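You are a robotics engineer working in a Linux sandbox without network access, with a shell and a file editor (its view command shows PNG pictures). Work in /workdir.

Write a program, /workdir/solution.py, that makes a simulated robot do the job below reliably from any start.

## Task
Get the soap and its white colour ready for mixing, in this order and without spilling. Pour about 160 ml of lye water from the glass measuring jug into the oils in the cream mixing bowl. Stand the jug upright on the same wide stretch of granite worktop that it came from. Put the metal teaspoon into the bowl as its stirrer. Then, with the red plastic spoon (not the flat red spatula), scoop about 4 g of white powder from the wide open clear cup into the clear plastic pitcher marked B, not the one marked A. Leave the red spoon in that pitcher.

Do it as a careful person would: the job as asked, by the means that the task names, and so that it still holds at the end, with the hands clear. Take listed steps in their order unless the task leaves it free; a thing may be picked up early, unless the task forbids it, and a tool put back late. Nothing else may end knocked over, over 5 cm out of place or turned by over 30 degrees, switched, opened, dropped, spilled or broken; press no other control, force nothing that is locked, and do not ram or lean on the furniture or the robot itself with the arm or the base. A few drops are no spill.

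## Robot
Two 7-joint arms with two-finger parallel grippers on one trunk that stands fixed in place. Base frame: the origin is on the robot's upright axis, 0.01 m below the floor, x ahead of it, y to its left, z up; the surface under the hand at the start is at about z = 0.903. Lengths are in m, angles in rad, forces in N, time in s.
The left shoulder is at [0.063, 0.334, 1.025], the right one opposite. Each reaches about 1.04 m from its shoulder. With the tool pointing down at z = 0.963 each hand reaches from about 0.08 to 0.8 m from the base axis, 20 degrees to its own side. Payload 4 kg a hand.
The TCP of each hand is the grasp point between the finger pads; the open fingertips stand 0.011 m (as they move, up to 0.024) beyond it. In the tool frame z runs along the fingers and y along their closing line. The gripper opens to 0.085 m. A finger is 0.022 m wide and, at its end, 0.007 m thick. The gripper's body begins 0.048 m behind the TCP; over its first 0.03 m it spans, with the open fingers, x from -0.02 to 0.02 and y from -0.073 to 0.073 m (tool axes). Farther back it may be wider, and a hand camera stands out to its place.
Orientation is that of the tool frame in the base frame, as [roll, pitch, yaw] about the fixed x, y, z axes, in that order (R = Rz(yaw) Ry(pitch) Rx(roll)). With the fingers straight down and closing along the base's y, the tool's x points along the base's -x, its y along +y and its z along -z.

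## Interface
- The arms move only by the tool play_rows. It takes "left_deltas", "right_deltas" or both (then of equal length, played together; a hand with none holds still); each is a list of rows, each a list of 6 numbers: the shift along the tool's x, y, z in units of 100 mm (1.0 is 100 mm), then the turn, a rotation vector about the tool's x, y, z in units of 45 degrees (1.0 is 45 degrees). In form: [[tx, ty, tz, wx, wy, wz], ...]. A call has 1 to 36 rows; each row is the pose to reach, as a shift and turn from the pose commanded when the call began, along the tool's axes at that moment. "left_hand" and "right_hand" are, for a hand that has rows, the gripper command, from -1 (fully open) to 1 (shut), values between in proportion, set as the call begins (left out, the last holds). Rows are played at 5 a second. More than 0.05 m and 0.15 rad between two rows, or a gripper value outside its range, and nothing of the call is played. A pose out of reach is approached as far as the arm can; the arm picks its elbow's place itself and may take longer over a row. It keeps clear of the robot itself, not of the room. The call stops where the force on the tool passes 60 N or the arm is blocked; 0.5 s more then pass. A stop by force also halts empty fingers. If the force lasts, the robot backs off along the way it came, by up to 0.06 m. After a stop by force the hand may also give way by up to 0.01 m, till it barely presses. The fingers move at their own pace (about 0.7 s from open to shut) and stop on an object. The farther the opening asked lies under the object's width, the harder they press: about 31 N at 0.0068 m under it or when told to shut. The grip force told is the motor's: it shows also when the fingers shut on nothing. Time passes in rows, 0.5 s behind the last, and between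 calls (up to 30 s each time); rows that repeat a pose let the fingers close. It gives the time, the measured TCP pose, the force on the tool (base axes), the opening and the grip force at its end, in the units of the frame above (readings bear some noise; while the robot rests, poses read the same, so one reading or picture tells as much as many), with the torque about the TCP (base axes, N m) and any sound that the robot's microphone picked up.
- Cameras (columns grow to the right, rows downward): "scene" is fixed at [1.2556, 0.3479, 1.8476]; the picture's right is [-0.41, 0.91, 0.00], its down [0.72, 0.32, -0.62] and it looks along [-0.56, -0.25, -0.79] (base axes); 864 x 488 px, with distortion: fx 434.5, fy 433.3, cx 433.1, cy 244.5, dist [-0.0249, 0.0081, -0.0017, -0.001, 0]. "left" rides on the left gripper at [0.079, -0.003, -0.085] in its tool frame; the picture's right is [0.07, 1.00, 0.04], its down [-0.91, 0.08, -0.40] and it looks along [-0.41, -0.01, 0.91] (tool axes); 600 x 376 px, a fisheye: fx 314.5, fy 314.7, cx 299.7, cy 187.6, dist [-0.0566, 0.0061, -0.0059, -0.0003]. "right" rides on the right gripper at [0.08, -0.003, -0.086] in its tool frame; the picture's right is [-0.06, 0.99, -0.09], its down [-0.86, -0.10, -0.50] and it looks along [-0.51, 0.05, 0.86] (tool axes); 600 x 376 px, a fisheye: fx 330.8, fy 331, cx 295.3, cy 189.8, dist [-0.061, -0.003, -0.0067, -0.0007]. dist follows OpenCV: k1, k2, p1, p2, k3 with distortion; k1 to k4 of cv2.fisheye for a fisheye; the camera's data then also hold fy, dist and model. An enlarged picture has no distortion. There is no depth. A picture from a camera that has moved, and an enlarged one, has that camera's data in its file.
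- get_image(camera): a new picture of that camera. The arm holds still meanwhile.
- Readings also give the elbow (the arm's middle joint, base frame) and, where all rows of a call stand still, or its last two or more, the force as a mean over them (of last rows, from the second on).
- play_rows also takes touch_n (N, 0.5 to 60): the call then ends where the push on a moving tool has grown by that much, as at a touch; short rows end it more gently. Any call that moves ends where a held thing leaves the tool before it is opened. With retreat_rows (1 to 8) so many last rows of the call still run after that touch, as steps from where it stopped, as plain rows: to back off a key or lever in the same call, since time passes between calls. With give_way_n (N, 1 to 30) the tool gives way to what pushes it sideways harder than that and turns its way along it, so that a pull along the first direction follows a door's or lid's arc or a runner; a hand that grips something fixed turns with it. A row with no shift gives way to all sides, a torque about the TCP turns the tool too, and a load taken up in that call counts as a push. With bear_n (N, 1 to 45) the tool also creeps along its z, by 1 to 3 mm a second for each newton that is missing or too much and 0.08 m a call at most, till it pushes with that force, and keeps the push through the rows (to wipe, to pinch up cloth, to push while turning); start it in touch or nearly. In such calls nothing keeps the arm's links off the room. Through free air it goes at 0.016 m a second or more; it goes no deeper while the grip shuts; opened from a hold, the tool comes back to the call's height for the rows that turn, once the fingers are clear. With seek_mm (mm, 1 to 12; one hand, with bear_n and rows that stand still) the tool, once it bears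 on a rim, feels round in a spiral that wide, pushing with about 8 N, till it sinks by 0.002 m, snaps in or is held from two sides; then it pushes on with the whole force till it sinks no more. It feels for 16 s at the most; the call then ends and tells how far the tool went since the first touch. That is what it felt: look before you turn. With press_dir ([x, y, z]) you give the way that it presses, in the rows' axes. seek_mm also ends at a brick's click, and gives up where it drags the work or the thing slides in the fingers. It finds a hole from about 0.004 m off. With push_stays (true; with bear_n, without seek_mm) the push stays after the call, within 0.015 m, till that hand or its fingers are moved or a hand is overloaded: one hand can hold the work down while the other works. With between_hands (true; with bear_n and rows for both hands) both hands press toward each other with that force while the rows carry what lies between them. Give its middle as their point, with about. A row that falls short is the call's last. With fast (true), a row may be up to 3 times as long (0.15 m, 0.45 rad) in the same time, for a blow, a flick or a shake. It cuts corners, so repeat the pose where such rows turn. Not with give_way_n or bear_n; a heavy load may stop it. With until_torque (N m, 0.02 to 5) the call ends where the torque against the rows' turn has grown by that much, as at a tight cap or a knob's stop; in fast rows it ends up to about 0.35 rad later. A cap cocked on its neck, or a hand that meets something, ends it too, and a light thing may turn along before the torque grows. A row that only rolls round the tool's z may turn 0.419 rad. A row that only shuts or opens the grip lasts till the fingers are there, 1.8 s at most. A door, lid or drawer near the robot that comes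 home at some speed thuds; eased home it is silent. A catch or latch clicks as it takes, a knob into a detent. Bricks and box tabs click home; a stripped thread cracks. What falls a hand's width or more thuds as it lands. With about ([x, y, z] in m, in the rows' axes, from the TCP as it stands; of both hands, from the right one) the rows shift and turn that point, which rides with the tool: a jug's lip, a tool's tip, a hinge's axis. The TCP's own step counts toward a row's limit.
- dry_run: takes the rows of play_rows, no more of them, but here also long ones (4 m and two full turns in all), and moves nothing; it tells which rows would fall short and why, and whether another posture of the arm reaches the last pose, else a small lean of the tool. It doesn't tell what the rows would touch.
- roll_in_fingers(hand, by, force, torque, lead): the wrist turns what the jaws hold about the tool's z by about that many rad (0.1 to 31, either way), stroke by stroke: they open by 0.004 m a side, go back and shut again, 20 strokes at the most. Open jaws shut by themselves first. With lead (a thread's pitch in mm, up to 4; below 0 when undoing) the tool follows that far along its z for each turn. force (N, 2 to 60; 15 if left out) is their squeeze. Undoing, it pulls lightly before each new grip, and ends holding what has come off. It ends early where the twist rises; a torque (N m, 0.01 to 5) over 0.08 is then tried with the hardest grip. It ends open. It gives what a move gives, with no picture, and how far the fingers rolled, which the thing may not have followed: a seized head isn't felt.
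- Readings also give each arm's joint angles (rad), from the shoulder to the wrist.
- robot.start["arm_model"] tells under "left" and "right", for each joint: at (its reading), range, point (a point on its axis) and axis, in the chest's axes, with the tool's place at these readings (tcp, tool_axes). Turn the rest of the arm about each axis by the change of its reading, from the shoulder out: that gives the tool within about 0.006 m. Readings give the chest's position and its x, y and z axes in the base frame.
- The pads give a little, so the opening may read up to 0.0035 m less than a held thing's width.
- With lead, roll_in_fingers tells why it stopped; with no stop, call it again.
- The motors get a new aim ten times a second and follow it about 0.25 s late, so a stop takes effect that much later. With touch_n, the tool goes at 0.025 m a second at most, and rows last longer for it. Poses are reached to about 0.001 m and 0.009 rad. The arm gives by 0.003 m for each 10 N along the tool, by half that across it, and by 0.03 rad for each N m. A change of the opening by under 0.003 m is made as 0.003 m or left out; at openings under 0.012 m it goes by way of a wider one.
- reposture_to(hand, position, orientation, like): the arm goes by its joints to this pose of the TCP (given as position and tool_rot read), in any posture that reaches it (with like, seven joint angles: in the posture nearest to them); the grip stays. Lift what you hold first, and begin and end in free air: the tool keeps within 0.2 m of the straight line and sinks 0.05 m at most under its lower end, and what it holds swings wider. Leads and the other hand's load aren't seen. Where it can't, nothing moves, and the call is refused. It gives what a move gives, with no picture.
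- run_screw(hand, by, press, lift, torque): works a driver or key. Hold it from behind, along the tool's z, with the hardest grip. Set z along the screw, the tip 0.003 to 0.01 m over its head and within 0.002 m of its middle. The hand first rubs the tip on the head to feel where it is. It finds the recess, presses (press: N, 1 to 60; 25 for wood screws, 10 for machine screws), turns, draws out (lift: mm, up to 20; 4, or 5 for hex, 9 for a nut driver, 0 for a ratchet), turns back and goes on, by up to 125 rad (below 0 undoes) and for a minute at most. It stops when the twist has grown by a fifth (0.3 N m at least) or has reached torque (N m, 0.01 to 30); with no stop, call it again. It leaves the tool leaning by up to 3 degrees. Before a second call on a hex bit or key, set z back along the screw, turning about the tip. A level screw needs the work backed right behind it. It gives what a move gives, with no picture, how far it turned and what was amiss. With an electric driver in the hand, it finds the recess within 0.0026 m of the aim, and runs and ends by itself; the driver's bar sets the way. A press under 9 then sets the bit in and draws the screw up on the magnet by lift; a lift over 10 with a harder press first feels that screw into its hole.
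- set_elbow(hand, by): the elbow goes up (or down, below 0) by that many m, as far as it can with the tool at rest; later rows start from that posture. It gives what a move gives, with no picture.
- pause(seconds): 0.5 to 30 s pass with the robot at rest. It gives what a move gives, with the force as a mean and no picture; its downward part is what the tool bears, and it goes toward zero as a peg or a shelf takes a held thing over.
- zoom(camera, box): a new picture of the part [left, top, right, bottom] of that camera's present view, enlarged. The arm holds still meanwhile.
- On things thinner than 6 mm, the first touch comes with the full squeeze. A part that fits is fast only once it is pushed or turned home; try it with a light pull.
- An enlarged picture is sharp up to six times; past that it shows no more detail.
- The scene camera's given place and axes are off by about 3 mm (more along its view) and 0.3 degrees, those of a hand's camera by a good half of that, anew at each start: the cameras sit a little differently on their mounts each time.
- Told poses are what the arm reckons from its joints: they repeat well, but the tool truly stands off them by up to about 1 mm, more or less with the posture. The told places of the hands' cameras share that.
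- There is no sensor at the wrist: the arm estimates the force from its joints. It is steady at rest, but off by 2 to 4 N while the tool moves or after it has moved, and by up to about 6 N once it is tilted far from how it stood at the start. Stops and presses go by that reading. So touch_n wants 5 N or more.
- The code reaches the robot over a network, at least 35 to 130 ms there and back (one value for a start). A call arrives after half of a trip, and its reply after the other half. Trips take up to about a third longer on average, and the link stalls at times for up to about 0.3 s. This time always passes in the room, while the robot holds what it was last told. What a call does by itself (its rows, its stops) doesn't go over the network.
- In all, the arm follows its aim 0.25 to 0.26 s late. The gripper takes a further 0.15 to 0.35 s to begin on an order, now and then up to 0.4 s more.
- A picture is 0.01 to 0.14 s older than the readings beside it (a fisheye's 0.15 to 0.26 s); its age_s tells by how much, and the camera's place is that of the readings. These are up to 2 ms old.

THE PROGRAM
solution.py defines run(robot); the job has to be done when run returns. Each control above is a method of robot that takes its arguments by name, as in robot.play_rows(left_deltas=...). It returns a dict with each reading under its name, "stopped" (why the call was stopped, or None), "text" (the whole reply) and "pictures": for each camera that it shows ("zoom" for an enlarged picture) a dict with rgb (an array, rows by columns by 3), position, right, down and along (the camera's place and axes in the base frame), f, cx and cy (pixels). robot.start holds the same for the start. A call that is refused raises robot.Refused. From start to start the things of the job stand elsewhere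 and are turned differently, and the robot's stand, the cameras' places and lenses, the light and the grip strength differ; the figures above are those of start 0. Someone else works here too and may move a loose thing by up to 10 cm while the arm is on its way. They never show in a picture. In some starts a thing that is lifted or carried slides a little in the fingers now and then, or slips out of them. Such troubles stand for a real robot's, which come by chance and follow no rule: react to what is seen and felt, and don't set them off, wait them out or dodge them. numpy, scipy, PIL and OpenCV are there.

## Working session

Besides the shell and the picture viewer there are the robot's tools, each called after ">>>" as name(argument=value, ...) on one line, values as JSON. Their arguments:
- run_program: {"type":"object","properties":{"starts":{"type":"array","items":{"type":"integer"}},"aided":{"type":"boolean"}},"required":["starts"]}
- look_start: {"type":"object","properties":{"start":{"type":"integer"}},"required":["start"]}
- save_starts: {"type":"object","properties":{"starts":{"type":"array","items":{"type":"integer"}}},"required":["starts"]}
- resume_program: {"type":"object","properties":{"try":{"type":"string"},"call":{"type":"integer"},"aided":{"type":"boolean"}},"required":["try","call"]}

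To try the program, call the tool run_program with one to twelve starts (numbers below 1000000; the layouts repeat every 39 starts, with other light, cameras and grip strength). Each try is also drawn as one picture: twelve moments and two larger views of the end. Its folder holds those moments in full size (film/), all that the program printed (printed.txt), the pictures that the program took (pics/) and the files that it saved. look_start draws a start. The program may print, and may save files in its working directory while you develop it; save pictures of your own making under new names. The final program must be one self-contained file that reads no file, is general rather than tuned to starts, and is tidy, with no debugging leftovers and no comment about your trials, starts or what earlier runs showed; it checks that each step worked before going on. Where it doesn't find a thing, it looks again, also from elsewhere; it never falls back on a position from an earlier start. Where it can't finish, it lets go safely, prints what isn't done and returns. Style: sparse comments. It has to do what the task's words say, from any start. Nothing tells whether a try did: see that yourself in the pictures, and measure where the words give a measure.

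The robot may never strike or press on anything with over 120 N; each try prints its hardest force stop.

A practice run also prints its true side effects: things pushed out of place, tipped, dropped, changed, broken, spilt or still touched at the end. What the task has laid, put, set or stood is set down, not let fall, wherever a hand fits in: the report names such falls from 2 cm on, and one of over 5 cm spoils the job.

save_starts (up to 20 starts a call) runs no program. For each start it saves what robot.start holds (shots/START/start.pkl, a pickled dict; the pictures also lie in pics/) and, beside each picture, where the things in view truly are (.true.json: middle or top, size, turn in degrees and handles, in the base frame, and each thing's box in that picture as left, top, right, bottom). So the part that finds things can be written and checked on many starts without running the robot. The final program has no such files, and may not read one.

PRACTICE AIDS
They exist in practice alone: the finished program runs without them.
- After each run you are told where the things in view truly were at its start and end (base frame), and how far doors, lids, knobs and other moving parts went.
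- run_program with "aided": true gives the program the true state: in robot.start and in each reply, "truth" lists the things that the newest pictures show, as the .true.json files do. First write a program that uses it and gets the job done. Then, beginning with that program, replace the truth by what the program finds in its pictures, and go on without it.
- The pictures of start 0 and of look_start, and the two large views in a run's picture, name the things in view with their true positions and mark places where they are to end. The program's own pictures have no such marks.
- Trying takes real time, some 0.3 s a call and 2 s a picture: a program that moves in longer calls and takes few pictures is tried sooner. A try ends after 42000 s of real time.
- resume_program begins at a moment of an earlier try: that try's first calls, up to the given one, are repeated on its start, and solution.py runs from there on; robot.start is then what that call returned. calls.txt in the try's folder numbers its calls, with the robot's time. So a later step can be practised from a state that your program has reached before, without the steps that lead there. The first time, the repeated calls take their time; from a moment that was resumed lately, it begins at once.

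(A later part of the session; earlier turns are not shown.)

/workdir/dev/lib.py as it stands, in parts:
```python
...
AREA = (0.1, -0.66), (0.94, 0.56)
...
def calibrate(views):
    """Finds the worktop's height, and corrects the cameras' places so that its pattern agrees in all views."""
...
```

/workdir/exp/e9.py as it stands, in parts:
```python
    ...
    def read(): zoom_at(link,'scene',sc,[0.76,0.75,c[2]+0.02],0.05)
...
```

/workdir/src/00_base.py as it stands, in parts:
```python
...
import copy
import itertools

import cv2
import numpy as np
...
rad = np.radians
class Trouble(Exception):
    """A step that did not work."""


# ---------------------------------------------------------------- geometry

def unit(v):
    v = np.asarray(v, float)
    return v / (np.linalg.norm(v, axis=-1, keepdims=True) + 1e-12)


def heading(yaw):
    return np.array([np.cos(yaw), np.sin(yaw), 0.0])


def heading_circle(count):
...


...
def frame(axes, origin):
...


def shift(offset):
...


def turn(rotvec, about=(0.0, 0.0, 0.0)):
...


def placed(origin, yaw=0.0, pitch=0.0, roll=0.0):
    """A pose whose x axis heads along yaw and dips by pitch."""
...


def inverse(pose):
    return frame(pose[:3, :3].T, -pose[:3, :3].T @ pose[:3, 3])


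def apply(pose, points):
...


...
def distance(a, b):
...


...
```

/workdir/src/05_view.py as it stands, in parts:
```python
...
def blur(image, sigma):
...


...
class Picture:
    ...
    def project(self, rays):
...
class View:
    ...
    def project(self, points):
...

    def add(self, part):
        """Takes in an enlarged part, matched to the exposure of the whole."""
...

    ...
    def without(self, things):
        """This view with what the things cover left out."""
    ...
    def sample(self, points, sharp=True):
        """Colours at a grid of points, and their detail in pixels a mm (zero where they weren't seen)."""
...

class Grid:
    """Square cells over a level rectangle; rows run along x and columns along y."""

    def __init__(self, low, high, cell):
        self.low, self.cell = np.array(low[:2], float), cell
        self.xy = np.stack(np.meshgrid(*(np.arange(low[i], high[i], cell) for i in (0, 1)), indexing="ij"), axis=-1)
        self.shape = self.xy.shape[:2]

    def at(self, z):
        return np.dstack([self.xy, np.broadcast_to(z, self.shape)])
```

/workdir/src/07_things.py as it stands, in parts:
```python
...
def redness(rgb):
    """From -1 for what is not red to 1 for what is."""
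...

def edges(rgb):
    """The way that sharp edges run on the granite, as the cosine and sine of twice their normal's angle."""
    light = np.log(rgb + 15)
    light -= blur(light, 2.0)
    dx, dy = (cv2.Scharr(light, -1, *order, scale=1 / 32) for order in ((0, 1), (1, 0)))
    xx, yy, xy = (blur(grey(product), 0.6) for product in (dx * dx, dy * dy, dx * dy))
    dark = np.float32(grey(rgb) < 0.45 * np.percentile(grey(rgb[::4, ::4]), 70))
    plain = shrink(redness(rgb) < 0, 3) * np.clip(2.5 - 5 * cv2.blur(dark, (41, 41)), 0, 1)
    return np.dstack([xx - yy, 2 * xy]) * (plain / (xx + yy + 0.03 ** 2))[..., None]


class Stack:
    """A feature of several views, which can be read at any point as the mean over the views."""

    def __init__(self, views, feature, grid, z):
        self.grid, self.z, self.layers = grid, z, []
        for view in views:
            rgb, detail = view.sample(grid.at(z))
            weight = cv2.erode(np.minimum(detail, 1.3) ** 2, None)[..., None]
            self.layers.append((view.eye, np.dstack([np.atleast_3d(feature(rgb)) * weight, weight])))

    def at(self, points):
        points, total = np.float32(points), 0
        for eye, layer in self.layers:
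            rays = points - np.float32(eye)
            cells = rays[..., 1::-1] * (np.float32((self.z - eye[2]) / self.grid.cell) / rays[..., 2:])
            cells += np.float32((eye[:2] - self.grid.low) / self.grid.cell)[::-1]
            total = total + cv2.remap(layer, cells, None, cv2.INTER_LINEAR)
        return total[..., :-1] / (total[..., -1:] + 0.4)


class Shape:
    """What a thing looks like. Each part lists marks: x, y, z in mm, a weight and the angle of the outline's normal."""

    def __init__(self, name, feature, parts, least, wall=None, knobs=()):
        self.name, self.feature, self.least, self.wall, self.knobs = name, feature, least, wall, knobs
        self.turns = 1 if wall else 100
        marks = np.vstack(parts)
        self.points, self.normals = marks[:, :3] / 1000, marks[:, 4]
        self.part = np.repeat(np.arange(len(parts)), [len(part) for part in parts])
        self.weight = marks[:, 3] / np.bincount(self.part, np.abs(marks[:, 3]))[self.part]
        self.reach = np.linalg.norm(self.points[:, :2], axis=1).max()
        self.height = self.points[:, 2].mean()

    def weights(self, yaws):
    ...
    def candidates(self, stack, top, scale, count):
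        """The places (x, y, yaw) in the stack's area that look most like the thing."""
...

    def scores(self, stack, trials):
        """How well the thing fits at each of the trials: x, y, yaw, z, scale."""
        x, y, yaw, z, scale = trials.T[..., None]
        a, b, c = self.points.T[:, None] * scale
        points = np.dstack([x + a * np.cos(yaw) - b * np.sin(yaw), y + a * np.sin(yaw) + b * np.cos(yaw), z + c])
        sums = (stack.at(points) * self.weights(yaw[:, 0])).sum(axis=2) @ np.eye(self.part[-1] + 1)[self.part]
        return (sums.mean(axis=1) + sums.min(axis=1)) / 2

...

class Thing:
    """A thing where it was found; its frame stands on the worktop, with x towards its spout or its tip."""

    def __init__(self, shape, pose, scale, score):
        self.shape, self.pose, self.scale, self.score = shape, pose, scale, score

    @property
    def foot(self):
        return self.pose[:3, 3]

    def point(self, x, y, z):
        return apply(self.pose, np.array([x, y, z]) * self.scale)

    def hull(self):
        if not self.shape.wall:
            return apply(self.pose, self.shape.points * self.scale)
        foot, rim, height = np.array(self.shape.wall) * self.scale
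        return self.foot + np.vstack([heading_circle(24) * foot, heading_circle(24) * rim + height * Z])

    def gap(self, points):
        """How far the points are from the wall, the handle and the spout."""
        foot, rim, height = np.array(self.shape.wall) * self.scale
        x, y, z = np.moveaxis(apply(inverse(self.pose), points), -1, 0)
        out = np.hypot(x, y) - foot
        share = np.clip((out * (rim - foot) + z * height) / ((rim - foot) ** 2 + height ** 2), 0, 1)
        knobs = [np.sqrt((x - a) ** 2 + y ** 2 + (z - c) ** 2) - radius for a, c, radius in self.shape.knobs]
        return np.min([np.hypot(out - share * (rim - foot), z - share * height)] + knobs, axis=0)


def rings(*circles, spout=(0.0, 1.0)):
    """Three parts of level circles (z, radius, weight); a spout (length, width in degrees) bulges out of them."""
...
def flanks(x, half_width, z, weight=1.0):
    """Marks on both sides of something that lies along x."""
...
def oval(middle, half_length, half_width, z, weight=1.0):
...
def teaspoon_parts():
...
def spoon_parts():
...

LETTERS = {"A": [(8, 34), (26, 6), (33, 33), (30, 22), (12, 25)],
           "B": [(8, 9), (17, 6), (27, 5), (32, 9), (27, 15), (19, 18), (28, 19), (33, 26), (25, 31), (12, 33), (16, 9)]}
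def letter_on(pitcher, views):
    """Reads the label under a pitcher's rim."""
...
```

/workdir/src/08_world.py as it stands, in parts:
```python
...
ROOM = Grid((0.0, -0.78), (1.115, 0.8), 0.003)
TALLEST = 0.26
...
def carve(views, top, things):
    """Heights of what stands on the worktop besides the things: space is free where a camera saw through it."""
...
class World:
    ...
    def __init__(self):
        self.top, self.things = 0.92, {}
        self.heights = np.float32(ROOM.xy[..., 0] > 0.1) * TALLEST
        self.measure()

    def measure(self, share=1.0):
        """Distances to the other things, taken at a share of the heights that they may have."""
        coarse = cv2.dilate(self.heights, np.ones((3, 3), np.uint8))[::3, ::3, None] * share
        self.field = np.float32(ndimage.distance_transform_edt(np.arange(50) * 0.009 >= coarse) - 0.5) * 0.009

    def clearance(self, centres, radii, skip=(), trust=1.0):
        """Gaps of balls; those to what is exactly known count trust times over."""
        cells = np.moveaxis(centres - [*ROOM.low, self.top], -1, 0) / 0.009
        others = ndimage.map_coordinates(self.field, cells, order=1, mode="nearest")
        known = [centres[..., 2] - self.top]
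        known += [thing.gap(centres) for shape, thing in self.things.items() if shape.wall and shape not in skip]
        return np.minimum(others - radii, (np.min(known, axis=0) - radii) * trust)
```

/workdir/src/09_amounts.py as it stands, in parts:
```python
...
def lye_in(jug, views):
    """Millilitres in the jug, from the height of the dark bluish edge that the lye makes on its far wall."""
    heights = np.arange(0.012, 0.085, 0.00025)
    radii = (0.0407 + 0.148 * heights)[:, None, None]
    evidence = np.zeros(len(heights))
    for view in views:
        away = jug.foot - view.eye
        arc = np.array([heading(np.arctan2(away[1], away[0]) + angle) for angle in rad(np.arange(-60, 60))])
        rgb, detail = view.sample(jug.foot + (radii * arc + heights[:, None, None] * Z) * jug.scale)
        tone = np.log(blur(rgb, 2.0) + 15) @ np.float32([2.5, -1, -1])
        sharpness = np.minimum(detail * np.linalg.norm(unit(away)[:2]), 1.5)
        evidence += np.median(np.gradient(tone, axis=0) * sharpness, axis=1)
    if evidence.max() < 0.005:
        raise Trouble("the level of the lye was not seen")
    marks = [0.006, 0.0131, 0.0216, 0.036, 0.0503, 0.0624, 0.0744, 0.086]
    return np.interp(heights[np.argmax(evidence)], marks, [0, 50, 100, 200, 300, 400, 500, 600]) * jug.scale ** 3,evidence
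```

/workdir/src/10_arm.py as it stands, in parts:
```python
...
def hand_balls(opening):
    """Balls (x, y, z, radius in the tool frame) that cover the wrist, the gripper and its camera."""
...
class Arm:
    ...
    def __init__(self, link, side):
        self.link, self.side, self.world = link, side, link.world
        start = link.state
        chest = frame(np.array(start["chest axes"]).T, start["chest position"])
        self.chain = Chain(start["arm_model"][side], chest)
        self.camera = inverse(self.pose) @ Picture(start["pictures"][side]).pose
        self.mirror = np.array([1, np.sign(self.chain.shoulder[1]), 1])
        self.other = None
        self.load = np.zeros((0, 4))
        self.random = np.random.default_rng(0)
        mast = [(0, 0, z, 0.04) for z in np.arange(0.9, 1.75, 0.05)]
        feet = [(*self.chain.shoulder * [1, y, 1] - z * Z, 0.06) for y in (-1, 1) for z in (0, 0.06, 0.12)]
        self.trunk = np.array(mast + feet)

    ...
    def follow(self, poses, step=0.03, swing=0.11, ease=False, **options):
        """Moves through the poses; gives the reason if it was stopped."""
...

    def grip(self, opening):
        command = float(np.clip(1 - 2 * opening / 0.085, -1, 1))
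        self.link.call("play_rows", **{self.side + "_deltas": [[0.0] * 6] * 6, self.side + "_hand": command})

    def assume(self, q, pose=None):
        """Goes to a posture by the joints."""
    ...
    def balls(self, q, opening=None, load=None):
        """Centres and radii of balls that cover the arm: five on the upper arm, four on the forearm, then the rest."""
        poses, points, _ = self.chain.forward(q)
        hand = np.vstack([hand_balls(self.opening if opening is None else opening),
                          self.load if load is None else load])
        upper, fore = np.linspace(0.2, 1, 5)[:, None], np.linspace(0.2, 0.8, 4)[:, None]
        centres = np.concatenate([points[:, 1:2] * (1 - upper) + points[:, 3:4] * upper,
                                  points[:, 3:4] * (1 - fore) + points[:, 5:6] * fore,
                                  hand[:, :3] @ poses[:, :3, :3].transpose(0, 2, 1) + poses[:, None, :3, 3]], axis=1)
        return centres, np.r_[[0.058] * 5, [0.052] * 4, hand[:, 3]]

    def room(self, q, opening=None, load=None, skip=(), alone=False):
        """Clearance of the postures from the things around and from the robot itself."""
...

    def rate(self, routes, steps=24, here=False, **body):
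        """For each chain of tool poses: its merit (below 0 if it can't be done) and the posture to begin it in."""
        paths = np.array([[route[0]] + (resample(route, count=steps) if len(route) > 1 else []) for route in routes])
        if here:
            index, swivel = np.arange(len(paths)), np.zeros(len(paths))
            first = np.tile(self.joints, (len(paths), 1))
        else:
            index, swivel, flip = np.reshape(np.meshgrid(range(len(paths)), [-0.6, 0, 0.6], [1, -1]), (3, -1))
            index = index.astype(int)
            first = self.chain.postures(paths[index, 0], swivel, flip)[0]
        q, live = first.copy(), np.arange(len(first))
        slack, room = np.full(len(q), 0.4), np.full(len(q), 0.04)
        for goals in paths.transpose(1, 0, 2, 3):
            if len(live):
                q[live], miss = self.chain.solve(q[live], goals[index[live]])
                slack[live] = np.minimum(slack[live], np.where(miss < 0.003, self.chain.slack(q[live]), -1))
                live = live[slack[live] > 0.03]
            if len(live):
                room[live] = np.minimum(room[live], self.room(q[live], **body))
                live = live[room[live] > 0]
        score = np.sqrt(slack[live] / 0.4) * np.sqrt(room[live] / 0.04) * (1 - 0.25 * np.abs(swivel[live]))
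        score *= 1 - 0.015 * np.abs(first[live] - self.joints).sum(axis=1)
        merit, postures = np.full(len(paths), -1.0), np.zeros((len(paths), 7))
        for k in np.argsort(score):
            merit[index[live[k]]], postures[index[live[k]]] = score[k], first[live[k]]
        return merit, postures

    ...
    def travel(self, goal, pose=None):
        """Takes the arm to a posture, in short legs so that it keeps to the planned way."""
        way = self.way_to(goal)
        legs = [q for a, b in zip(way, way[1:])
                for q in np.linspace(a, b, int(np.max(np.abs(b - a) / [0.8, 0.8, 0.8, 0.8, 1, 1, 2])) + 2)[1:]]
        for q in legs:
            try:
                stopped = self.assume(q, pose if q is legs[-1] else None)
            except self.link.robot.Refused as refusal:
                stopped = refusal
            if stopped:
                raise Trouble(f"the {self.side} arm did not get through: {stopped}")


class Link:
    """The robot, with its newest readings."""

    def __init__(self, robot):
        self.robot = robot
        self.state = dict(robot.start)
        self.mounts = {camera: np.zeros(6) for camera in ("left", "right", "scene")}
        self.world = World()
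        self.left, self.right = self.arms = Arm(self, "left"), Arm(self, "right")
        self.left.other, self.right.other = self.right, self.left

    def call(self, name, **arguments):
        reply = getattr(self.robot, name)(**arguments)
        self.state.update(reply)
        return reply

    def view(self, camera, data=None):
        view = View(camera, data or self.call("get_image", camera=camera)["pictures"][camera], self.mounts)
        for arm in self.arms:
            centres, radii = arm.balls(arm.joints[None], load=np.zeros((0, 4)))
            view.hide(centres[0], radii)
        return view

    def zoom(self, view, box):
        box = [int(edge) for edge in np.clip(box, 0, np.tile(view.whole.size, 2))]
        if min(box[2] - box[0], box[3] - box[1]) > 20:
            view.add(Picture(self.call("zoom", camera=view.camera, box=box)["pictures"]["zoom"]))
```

View /workdir/v/a.png

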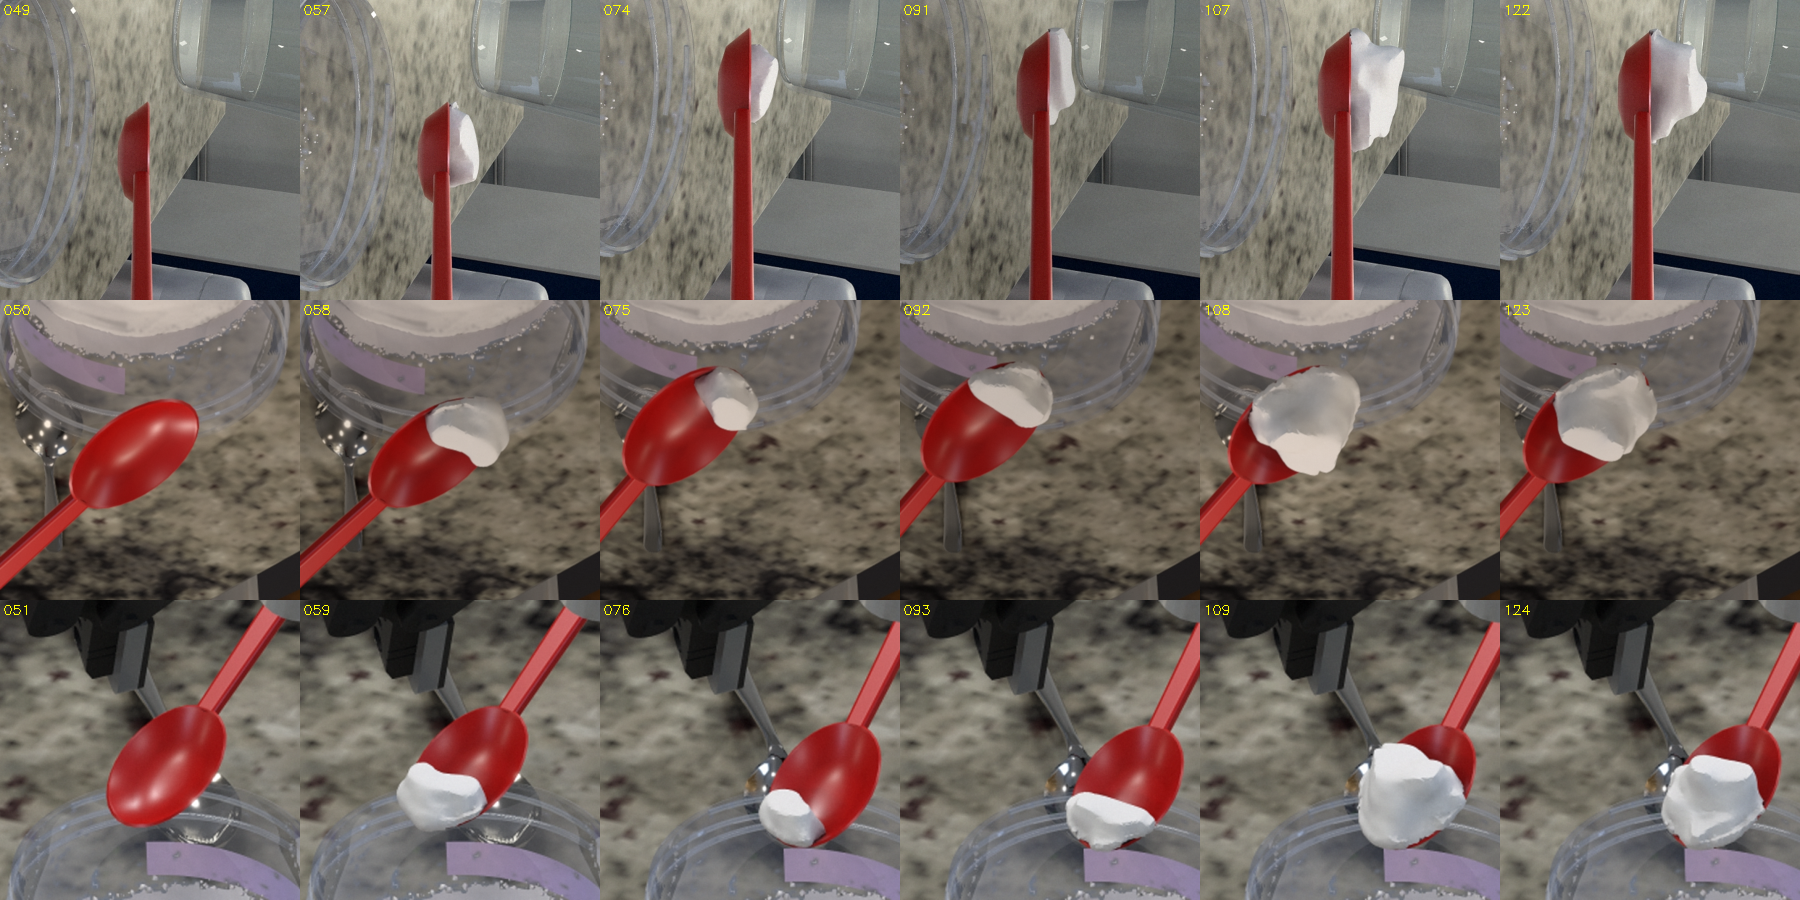

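```bash
cd /workdir && python3 - <<'E'
import re
s=open('src/00_base.py').read()
s=s.replace('import itertools\n','import itertools\nfrom types import SimpleNamespace as Plan\n')
s=s.replace('''def inverse(pose):''','''def facing(eye, target):
    """A pose at the eye whose z axis points at the target."""
    along = unit(target - eye)
    right = unit(np.cross(along, Z) + 1e-6 * Y)
    return frame(np.array([right, np.cross(along, right), along]).T, eye)


def pinch(point, pitch, side):
    """A tool pose whose fingers head along x and dip by pitch, with the camera ahead (1) or behind (-1)."""
    along = np.array([np.cos(pitch), 0, -np.sin(pitch)])
    return frame(np.array([np.cross(-side * Y, along), -side * Y, along]).T, point)


def inverse(pose):''')
open('src/00_base.py','w').write(s.rstrip()+'\n')

s=open('src/07_things.py').read()
a=s.index('class Stack');b=s.index('class Shape')
s=s[:a]+'''class Stack:
    """A feature of several views, each laid on a plane; it can be read at any point as the mean over the views."""

    def __init__(self, views, feature, grid, planes):
        self.grid, self.layers = grid, []
        for view, plane in zip(views, planes):
            rgb, detail = view.sample(apply(plane, grid.at(0)))
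            weight = cv2.erode(np.minimum(detail, 1.3) ** 2, None)[..., None]
            eye = apply(inverse(plane), view.eye)
            x, y = eye[:2] - grid.low
            lens = np.array([[0, -eye[2], y], [-eye[2], 0, x], [0, 0, grid.cell]]) @ (shift(-eye) @ inverse(plane))[:3]
            self.layers.append((lens, np.dstack([np.atleast_3d(feature(rgb)) * weight, weight])))

    def at(self, points):
        points = np.float32(points)
        total = sum(cv2.remap(layer, cv2.perspectiveTransform(points, lens), None, cv2.INTER_LINEAR)
                    for lens, layer in self.layers)
        return total[..., :-1] / (total[..., -1:] + 0.4)


'''+s[b:]
s=s.replace('''def edges(rgb):''','''def red_depth(rgb):
    """About 1 within what is red, and ever less away from it."""
    red = np.uint8(redness(rgb) > -0.5)
    inside, outside = (cv2.distanceTransform(mask, cv2.DIST_L2, 5) for mask in (red, 1 - red))
    return blur(1 / (1 + outside / 4) + np.minimum(inside, 2) / 20, 0.7)


def edges(rgb):''')
s=s.replace('''wall=None, knobs=()):
        self.name, self.feature, self.least, self.wall, self.knobs = name, feature, least, wall, knobs
''','''wall=None, knobs=(), balls=()):
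        self.name, self.feature, self.least, self.wall, self.knobs = name, feature, least, wall, knobs
        self.balls = np.reshape(balls, (-1, 4))
''')
a=s.index('    def scores(');b=s.index('class Thing')
s=s[:a]+'''    def scores(self, stack, poses, scale):
        """How well the thing fits at each of the poses."""
        points = (self.points * np.reshape(scale, (-1, 1, 1))) @ poses[:, :3, :3].transpose(0, 2, 1) + poses[:, None, :3, 3]
        marks = (stack.at(points) * self.weights(np.arctan2(poses[:, 1, 0], poses[:, 0, 0]))).sum(axis=2)
        sums = marks @ np.eye(self.part[-1] + 1)[self.part]
        return (sums.mean(axis=1) + sums.min(axis=1)) / 2

    def fit(self, stack, trial, loose):
        """The best fit near a trial: x, y, yaw, z and scale, of which the last two change only if loose."""
        steps = np.array(np.meshgrid(*[[0, -1, 1]] * 3, *[[0, -1, 1] if loose else [0]] * 2)).reshape(5, -1).T
        sweep = np.outer(rad(np.arange(0, 360, 2)), np.eye(5)[2])
        for size in (1, 1, 1, 0.6, 0.6, 0.3, 0.3, 0.15, 0.07):
            trials = trial + steps * size * [0.0012, 0.0012, 0.02, 0.001, 0.01]
            if size >= 0.6 and self.knobs:
                trials = np.vstack([trials, trial + sweep])
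            poses = np.array([placed((x, y, z), yaw) for x, y, yaw, z, _ in trials])
            scores = self.scores(stack, poses, trials[:, 4])
            trial = trials[np.argmax(scores)]
        return Thing(self, poses[np.argmax(scores)], trial[4], scores.max())

    def find(self, views, top, scale, area=AREA, loose=False):
        """Everything in the area that may be this thing, the likeliest first."""
        plane = shift((top + self.height * scale) * Z)
        stack = Stack(views, self.feature, Grid(*area, 0.001), [plane] * len(views))
        things = [self.fit(stack, np.r_[place, top, size], loose)
                  for size in scale * np.array([0.93, 0.965, 1, 1.035, 1.07] if loose else [1])
                  for place in self.candidates(stack, top, size, 2 if loose else 6)]
        return sorted((thing for thing in things if thing.score > self.least), key=lambda thing: -thing.score)

    def in_hand(self, views, thing, tool):
        """The thing as it sits in the fingers, where it may have slid and turned between the pads."""
        planes = [facing(thing.middle, view.eye) for view in views]
        stack = Stack(views, self.feature, Grid(*around((0, 0), 0.17), 0.001), planes)

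        def best(moves, pose):
            poses = tool @ moves @ inverse(tool) @ pose
            drift = np.linalg.norm((poses - thing.pose)[:, :3] @ np.c_[self.points, np.ones(len(self.points))].T, axis=1)
            scores = self.scores(stack, poses, thing.scale) - 5 * drift.mean(axis=1)
            return poses[np.argmax(scores)], scores.max()

        slides = np.array([shift((x, 0, z)) for x, z in itertools.product(np.arange(-0.02, 0.021, 0.002), repeat=2)])
        pose, score = best(np.vstack([slides @ turn(angle * Y) for angle in rad(np.arange(-24, 25, 1.5))]), thing.pose)
        for size in (1, 1, 0.5, 0.5, 0.25):
            steps = np.array(list(itertools.product((0, -size, size), repeat=3)))
            slides = np.array([shift(step * 0.001) for step in steps])
            pose, score = best(np.vstack([slides @ turn(step * 0.01) for step in steps]), pose)
        return Thing(thing.shape, pose, thing.scale, score)


'''+s[b:]
s=s.replace('''    def point(self, x, y, z):''','''    @property
    def middle(self):
        return self.point(0, 0, self.shape.height)

    def point(self, x, y, z):''')
s=s.replace('''        foot, rim, height = np.array(self.shape.wall) * self.scale
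        return self.foot + np.vstack([heading_circle(24) * foot, heading_circle(24) * rim + height * Z])
''','''        foot, rim, height, skin = np.array(self.shape.wall) * self.scale
        return self.foot + np.vstack([heading_circle(24) * (foot + skin), heading_circle(24) * (rim + skin) + height * Z])

    def load(self, grasp):
        """Balls that cover the thing, in the frame of a tool that holds it."""
        return np.c_[apply(inverse(grasp), self.shape.balls[:, :3] * self.scale), self.shape.balls[:, 3]]
''')
s=s.replace('''        foot, rim, height = np.array(self.shape.wall) * self.scale
        x, y, z''','''        foot, rim, height, skin = np.array(self.shape.wall) * self.scale
        x, y, z''').replace('z - share * height)] + knobs','z - share * height) - skin] + knobs')
a=s.index('BOWL = ');b=s.index('LETTERS =')
s=s[:a]+'''def spoon_body():
    x = np.linspace(-60, 50, 16)
    keel = [(along, 0, z, 2, 0) for along, z in ((64, 3), (70, 1.5), (76, 1), (82, 1.5), (88, 3))]
    return [flanks(x, np.interp(x, [-93, 50], [4.8, 2.4]), np.interp(x, [-93, 50], [2, 7.5])),
            np.vstack([oval(76, 19.8, 12.8, 8.5), keel])]


BOWL = Shape("mixing bowl", ridges, rings((120, 103.5, -1), (120, 107.5, 1), (120, 113.5, 1), (120, 118, -1)), 0.25,
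             wall=(0.085, 0.11, 0.116, 0.008))
JUG = Shape("glass jug", ridges, rings((103.5, 56.9, 1), spout=(10.8, 17.3)), 0.6, wall=(0.043, 0.057, 0.102, 0.003),
            knobs=[(0.06, 0.096, 0.011), (-0.075, 0.092, 0.012)] + [(-0.1, z, 0.013) for z in (0.04, 0.06, 0.082)],
            balls=[(0, 0, 0.08, 0.062), (-0.09, 0, 0.07, 0.03)] + [(x, y, 0.03, 0.02) for x, y, _ in heading_circle(5) * 0.03])
PITCHER = Shape("pitcher B", ridges, rings((137.2, 60, 1), spout=(17.4, 13)), 0.6, wall=(0.046, 0.06, 0.137, 0.002),
                knobs=[(0.068, 0.128, 0.011), (-0.075, 0.125, 0.012)] + [(-0.094, z, 0.014) for z in (0.07, 0.095, 0.12)])
CUP = Shape("powder cup", ridges, rings((0, 34, 0.6), (25, 40.3, 0.5), (63, 43.2, 1), (63, 46, -0.6)), 0.22,
            wall=(0.037, 0.042, 0.076, 0.003))
TEASPOON = Shape("teaspoon", edges, teaspoon_parts(), 0.1, balls=[(x, 0, 0.007, 0.01) for x in (-0.06, 0.02, 0.055)])
SPOON = Shape("red spoon", redness, spoon_parts(), 0.35, balls=[(x, 0, 0.007, 0.01) for x in np.linspace(-0.085, 0.085, 6)])
HELD_SPOON = Shape("red spoon", red_depth, spoon_body(), 0.6)

'''+s[b:]
open('src/07_things.py','w').write(s)

s=open('src/05_view.py').read()
s=s.replace('''class Grid:''','''def around(point, half):
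    return np.subtract(point[:2], half), np.add(point[:2], half)


class Grid:''')
open('src/05_view.py','w').write('\n\n'+s.lstrip())

s=open('src/09_amounts.py').read().replace(' ** 3,evidence',' ** 3');open('src/09_amounts.py','w').write(s)

s=open('src/10_arm.py').read()
s=s.replace('''        self.other = None
        self.load = np.zeros((0, 4))
''','''        self.other = self.thing = self.grasp = None
''')
s=s.replace('''    @property
    def force(self):
        return np.array(self.link.state[self.side + "_ft_force"])
''','''    @property
    def load(self):
        return self.thing.load(self.grasp) if self.thing else np.zeros((0, 4))

    @property
    def held(self):
        return Thing(self.thing.shape, self.pose @ inverse(self.grasp), self.thing.scale, self.thing.score)
''')
s=s.replace('''    def grip(self, opening):''','''    def move(self, poses, **options):
        stopped = self.follow(poses, **options)
        if stopped:
            raise Trouble(f"the {self.side} arm was stopped: {stopped}")

    def carry(self, poses, **options):
        """Moves the held thing through the poses."""
        self.move([pose @ self.grasp for pose in poses], **options)
        self.check_hold()

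    def check_hold(self):
        if self.thing and not 0.0015 < self.opening < 0.02:
            name, self.thing = self.thing.shape.name, None
            raise Trouble(f"the {name} is not in the {self.side} hand")

    def take(self, thing):
        self.grip(0)
        self.thing, self.grasp = thing, inverse(thing.pose) @ self.pose
        self.check_hold()

    def release(self, opening, back):
        self.grip(opening)
        self.thing = None
        self.move([self.pose @ shift(-back * Z)], step=0.012)

    def grip(self, opening):''')
s=s.replace('''        hand = np.vstack([hand_balls(self.opening if opening is None else opening),
                          self.load if load is None else load])
''','''        hand = np.concatenate([np.broadcast_to(part, (len(q), *part.shape[-2:])) for part in
                               (hand_balls(opening or self.opening), self.load if load is None else load)], axis=1)
''').replace('hand[:, :3] @ poses','hand[..., :3] @ poses').replace('[0.052] * 4, hand[:, 3]]','[0.052] * 4, hand[0, :, 3]]')
s=s.replace('def rate(self, routes, steps=24, here=False, **body):','def rate(self, routes, loads, steps=24, here=False, **body):')
s=s.replace('self.room(q[live], **body))','self.room(q[live], load=loads[index[live]], **body))')
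s=s.replace('''                raise Trouble(f"the {self.side} arm did not get through: {stopped}")
''','''                raise Trouble(f"the {self.side} arm did not get through: {stopped}")
        self.check_hold()
''')
s=s.replace('''            try:
                stopped = self.assume(q, pose if q is legs[-1] else None)
            except self.link.robot.Refused as refusal:
                stopped = refusal
''','''            stopped = self.assume(q, pose if q is legs[-1] else None)
''')
s=s.replace('''        reply = getattr(self.robot, name)(**arguments)
''','''        try:
            reply = getattr(self.robot, name)(**arguments)
        except self.robot.Refused as refusal:
            raise Trouble(f"{name} was refused: {refusal}")
''')
s=s.replace('''class Link:''','''def ranked(plans, **options):
    """The plans that can be done, best first, each with its merit and its first posture."""
    for arm in {plan.arm for plan in plans}:
        own = [plan for plan in plans if plan.arm is arm]
        loads = np.array([getattr(plan, "load", arm.load) for plan in own])
        for plan, merit, posture in zip(own, *arm.rate([plan.route for plan in own], loads, **options)):
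            plan.merit, plan.posture = merit * getattr(plan, "weight", 1), posture
    return sorted((plan for plan in plans if plan.merit > 0), key=lambda plan: -plan.merit)


def choose(world, aim, planner):
    """The planner's best plan. Heights are overrated where little was seen, so they are cut if nothing else helps."""
    for share in (1.0, 0.8, 0.6):
        world.measure(share)
        plans = planner()
        if plans:
            return plans[0]
    raise Trouble(f"there is no way to {aim}")


def begin(plan):
    plan.arm.travel(plan.posture, plan.route[0])


class Link:''')
open('src/10_arm.py','w').write(s)

s=open('src/08_world.py').read()
s=s.replace('''        self.top, self.things = 0.92, {}
        self.heights = np.float32(ROOM.xy[..., 0] > 0.1) * TALLEST
        self.measure()
''','''        self.top, self.things = 0.92, {}
        self.furnish(np.float32(ROOM.xy[..., 0] > 0.1) * TALLEST)

    def furnish(self, heights):
        self.heights, self.share = heights, None
        self.measure(1.0)
''')
a=s.index('    def measure');b=s.index('    def clearance')
s=s[:a]+'''    def measure(self, share):
        """Distances to the other things, taken at a share of the heights that they may have."""
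        if share != self.share:
            coarse = cv2.dilate(self.heights, None)[::3, ::3, None] * share
            self.field = np.float32(ndimage.distance_transform_edt(np.arange(50) * 0.009 >= coarse) - 0.5) * 0.009
            self.share = share

'''+s[b:]
open('src/08_world.py','w').write(s)
E
cat > src/11_sight.py <<'E'


# ---------------------------------------------------------------- looking

# For the left hand: where its camera is, where it looks and which way it sits on the hand. The last is the resting place.
STATIONS = [((0.30, 0.10), (0.33, 0.10), -100), ((0.50, 0.08), (0.55, 0.40), -100), ((0.62, 0.12), (0.66, 0.10), -60),
            ((0.58, 0.44), (0.56, 0.24), -20), ((0.40, 0.66), (0.46, 0.40), 80), ((0.27, 0.42), (0.31, 0.27), 0)]


class Sight:
    """Finds the things and keeps the world up to date."""

    def __init__(self, link):
        self.link, self.world, self.things = link, link.world, link.world.things
        self.rests, self.doubted = {}, {}

    def outlooks(self, arms, eyes, target, dip=0.0):
        """Plans that point a hand's camera at the target; dip lifts the target clear of the fingers in the picture."""
        return [Plan(arm=arm, route=[facing(eye, target) @ turn(roll * Z) @ turn(-dip * X) @ inverse(arm.camera)])
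                for arm in arms for eye in eyes for roll in rad(np.arange(0, 360, 30))]

    def station(self, arm, eye, target, side):
        eyes = [np.r_[eye, z] * arm.mirror for z in (1.38, 1.42)]
        plans = self.outlooks([arm], eyes, np.r_[target, 0.9] * arm.mirror)
        for plan in plans:
            plan.weight = np.exp(4 * plan.route[0][:3, 0] @ (heading(rad(side)) * arm.mirror) - 5 * plan.route[0][2, 3])
        begin(choose(self.world, "look over the worktop", lambda: ranked(plans)))

    def rest(self, *arms):
        for arm in arms or self.link.arms:
            if np.abs(arm.joints - self.rests.get(arm, 9)).max() > 0.05:
                self.station(arm, *STATIONS[-1])
                self.rests[arm] = arm.joints

    def sweep(self):
        """Views of the whole worktop from the fixed camera and from both hands."""
        link = self.link
        self.rest()
        views = [link.view("scene")]
        corners = views[0].project(np.array(list(itertools.product((0.12, 0.88), (-0.58, 0.48), (0.9, 1.03)))))
        low, high = np.clip([corners.min(axis=0), corners.max(axis=0)], 0, views[0].whole.size)
        size = views[0].whole.size * 0.0008 * views[0].whole.focal / np.linalg.norm(views[0].eye - (0.45, 0, 0.9))
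        counts = np.ceil((high - low - size) / (0.97 * size)).astype(int).clip(0) + 1
        for corner in itertools.product(*map(np.linspace, low, high - size, counts)):
            link.zoom(views[0], np.r_[corner, corner + size])
        for arm in link.arms:
            for station in STATIONS:
                self.station(arm, *station)
                views.append(link.view(arm.side))
                for box in ((30, 0, 310, 280), (290, 0, 570, 280)):
                    link.zoom(views[-1], box)
            self.rests[arm] = arm.joints
        return views

    def search(self, shape, views, area=AREA):
        others = [thing for thing in self.things.values() if thing.shape in (BOWL, CUP) and thing.shape is not shape]
        if not shape.wall:
            views = [view.without(others) for view in views]
        found = shape.find(views, self.world.top, self.things[BOWL].scale, area)
        return [thing for thing in found if all(np.linalg.norm(thing.foot - other.foot) > 0.05 for other in
                                                self.things.values() if other.shape.wall and other.shape is not shape)]

    def survey(self, spoons):
        """Finds the worktop, the vessels, the given spoons and everything that stands in the way."""
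        views = self.sweep()
        bowls = BOWL.find(views, calibrate(views), 1.0, loose=True)
        if not bowls:
            raise Trouble("the mixing bowl was not found")
        self.things.clear()
        self.things[BOWL], self.world.top = bowls[0], bowls[0].foot[2]
        for shape in (PITCHER, JUG, CUP, *(shape for shape in spoons if shape is SPOON)):
            found = [thing for thing in self.search(shape, views) if shape is not PITCHER or letter_on(thing, views) == "B"]
            if found:
                self.things[shape] = found[0]
        self.world.furnish(carve(views, self.world.top, self.things.values()))
        if TEASPOON in spoons:
            self.sort_out(self.search(TEASPOON, views))

    def sort_out(self, teaspoons):
        """Shiny metal is easily mistaken, so whatever may be the teaspoon is looked at closely."""
        for thing in teaspoons:
            thing.score += 2 * np.minimum(self.world.clearance(thing.hull() + 0.05 * Z, 0), 0.03).mean()
        best = 0.15
        for thing in sorted(teaspoons, key=lambda thing: -thing.score):
            for seen in self.search(TEASPOON, self.circle(thing.middle), around(thing.foot, 0.17))[:1]:
                if seen.score > best:
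                    self.things[TEASPOON], best = seen, seen.score
            if best > 0.27:
                return

    def close_up(self, camera, point, half):
        view = self.link.view(camera)
        pixels = half * view.whole.focal[0] / np.linalg.norm(point - view.eye)
        if pixels < 200:
            self.link.zoom(view, np.concatenate(around(view.project(point), pixels)))
        return view

    def glance(self, point, half):
        """Views of a point from all cameras as they stand."""
        return [self.close_up(camera, point, half) for camera in ("left", "right", "scene")]

    def circle(self, point):
        """Views of a point from the fixed camera, and from three sides by a free hand."""
        self.rest()
        views = [self.close_up("scene", point, 0.2)]
        arm = min(self.link.arms, key=lambda arm: (bool(arm.thing), np.linalg.norm(arm.chain.shoulder - point)))
        if arm.opening < 0.08:
            arm.grip(0.085)
        home = np.arctan2(*(arm.chain.shoulder - point)[1::-1])
        for sector in (-110, 0, 110):
            eyes = [np.r_[point[:2], self.world.top + z] + 0.16 * heading(home + rad(sector + angle))
                    for angle in (-25, 0, 25) for z in (0.38, 0.45)]
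            for plan in ranked(self.outlooks([arm], eyes, point, 0.15))[:1]:
                begin(plan)
                views.append(self.close_up(arm.side, point, 0.17))
        return views

    def locate(self, shape):
        """Looks closely where a thing last was; gives the thing as it stands now, and the views."""
        if shape in self.things:
            for _ in range(3):
                last = self.things[shape]
                views = self.circle(last.middle)
                found = self.search(shape, views, around(last.foot, shape.reach + 0.15))
                if not found:
                    break
                self.things[shape] = found[0]
                if np.linalg.norm(found[0].foot - last.foot) < 0.03:
                    return found[0], views
        raise Lost(f"the {shape.name} was not found")

    def confirm(self, shape, views=None):
        """Checks that a thing hasn't been moved. A doubt that a closer look has already cleared isn't raised again."""
        thing = self.things[shape]
        found = self.search(shape, views or self.glance(thing.middle, shape.reach + 0.04), around(thing.foot, shape.reach + 0.04))
        if not any(thing.same(other) for other in found[:1] + self.doubted.get(shape, [])):
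            self.doubted[shape] = [thing]
            raise Trouble(f"the {shape.name} seems to have been moved")
E
python3 - <<'E'
s=open('/workdir/src/00_base.py').read()
s=s.replace('''    """A step that did not work."""
''','''    """A step that did not work."""


class Lost(Trouble):
    """A thing that has to be searched for."""
''');open('/workdir/src/00_base.py','w').write(s)
s=open('/workdir/src/07_things.py').read()
s=s.replace('''    def hull(self):''','''    def same(self, other):
        offset, angle = distance(self.pose, other.pose)
        return offset < (0.004 if self.shape.wall else 0.007) and angle < rad(6)

    def hull(self):''');open('/workdir/src/07_things.py','w').write(s)
E
grep -n "touch" exp/e7.py exp/e8.py | cut -c1-260
```

```text
exp/e7.py:13:        R.follow([shift(-0.012*Z)@S@g],step=0.001,touch_n=5);print('touch',R.pose[2,3]-c[2],R.force)
```

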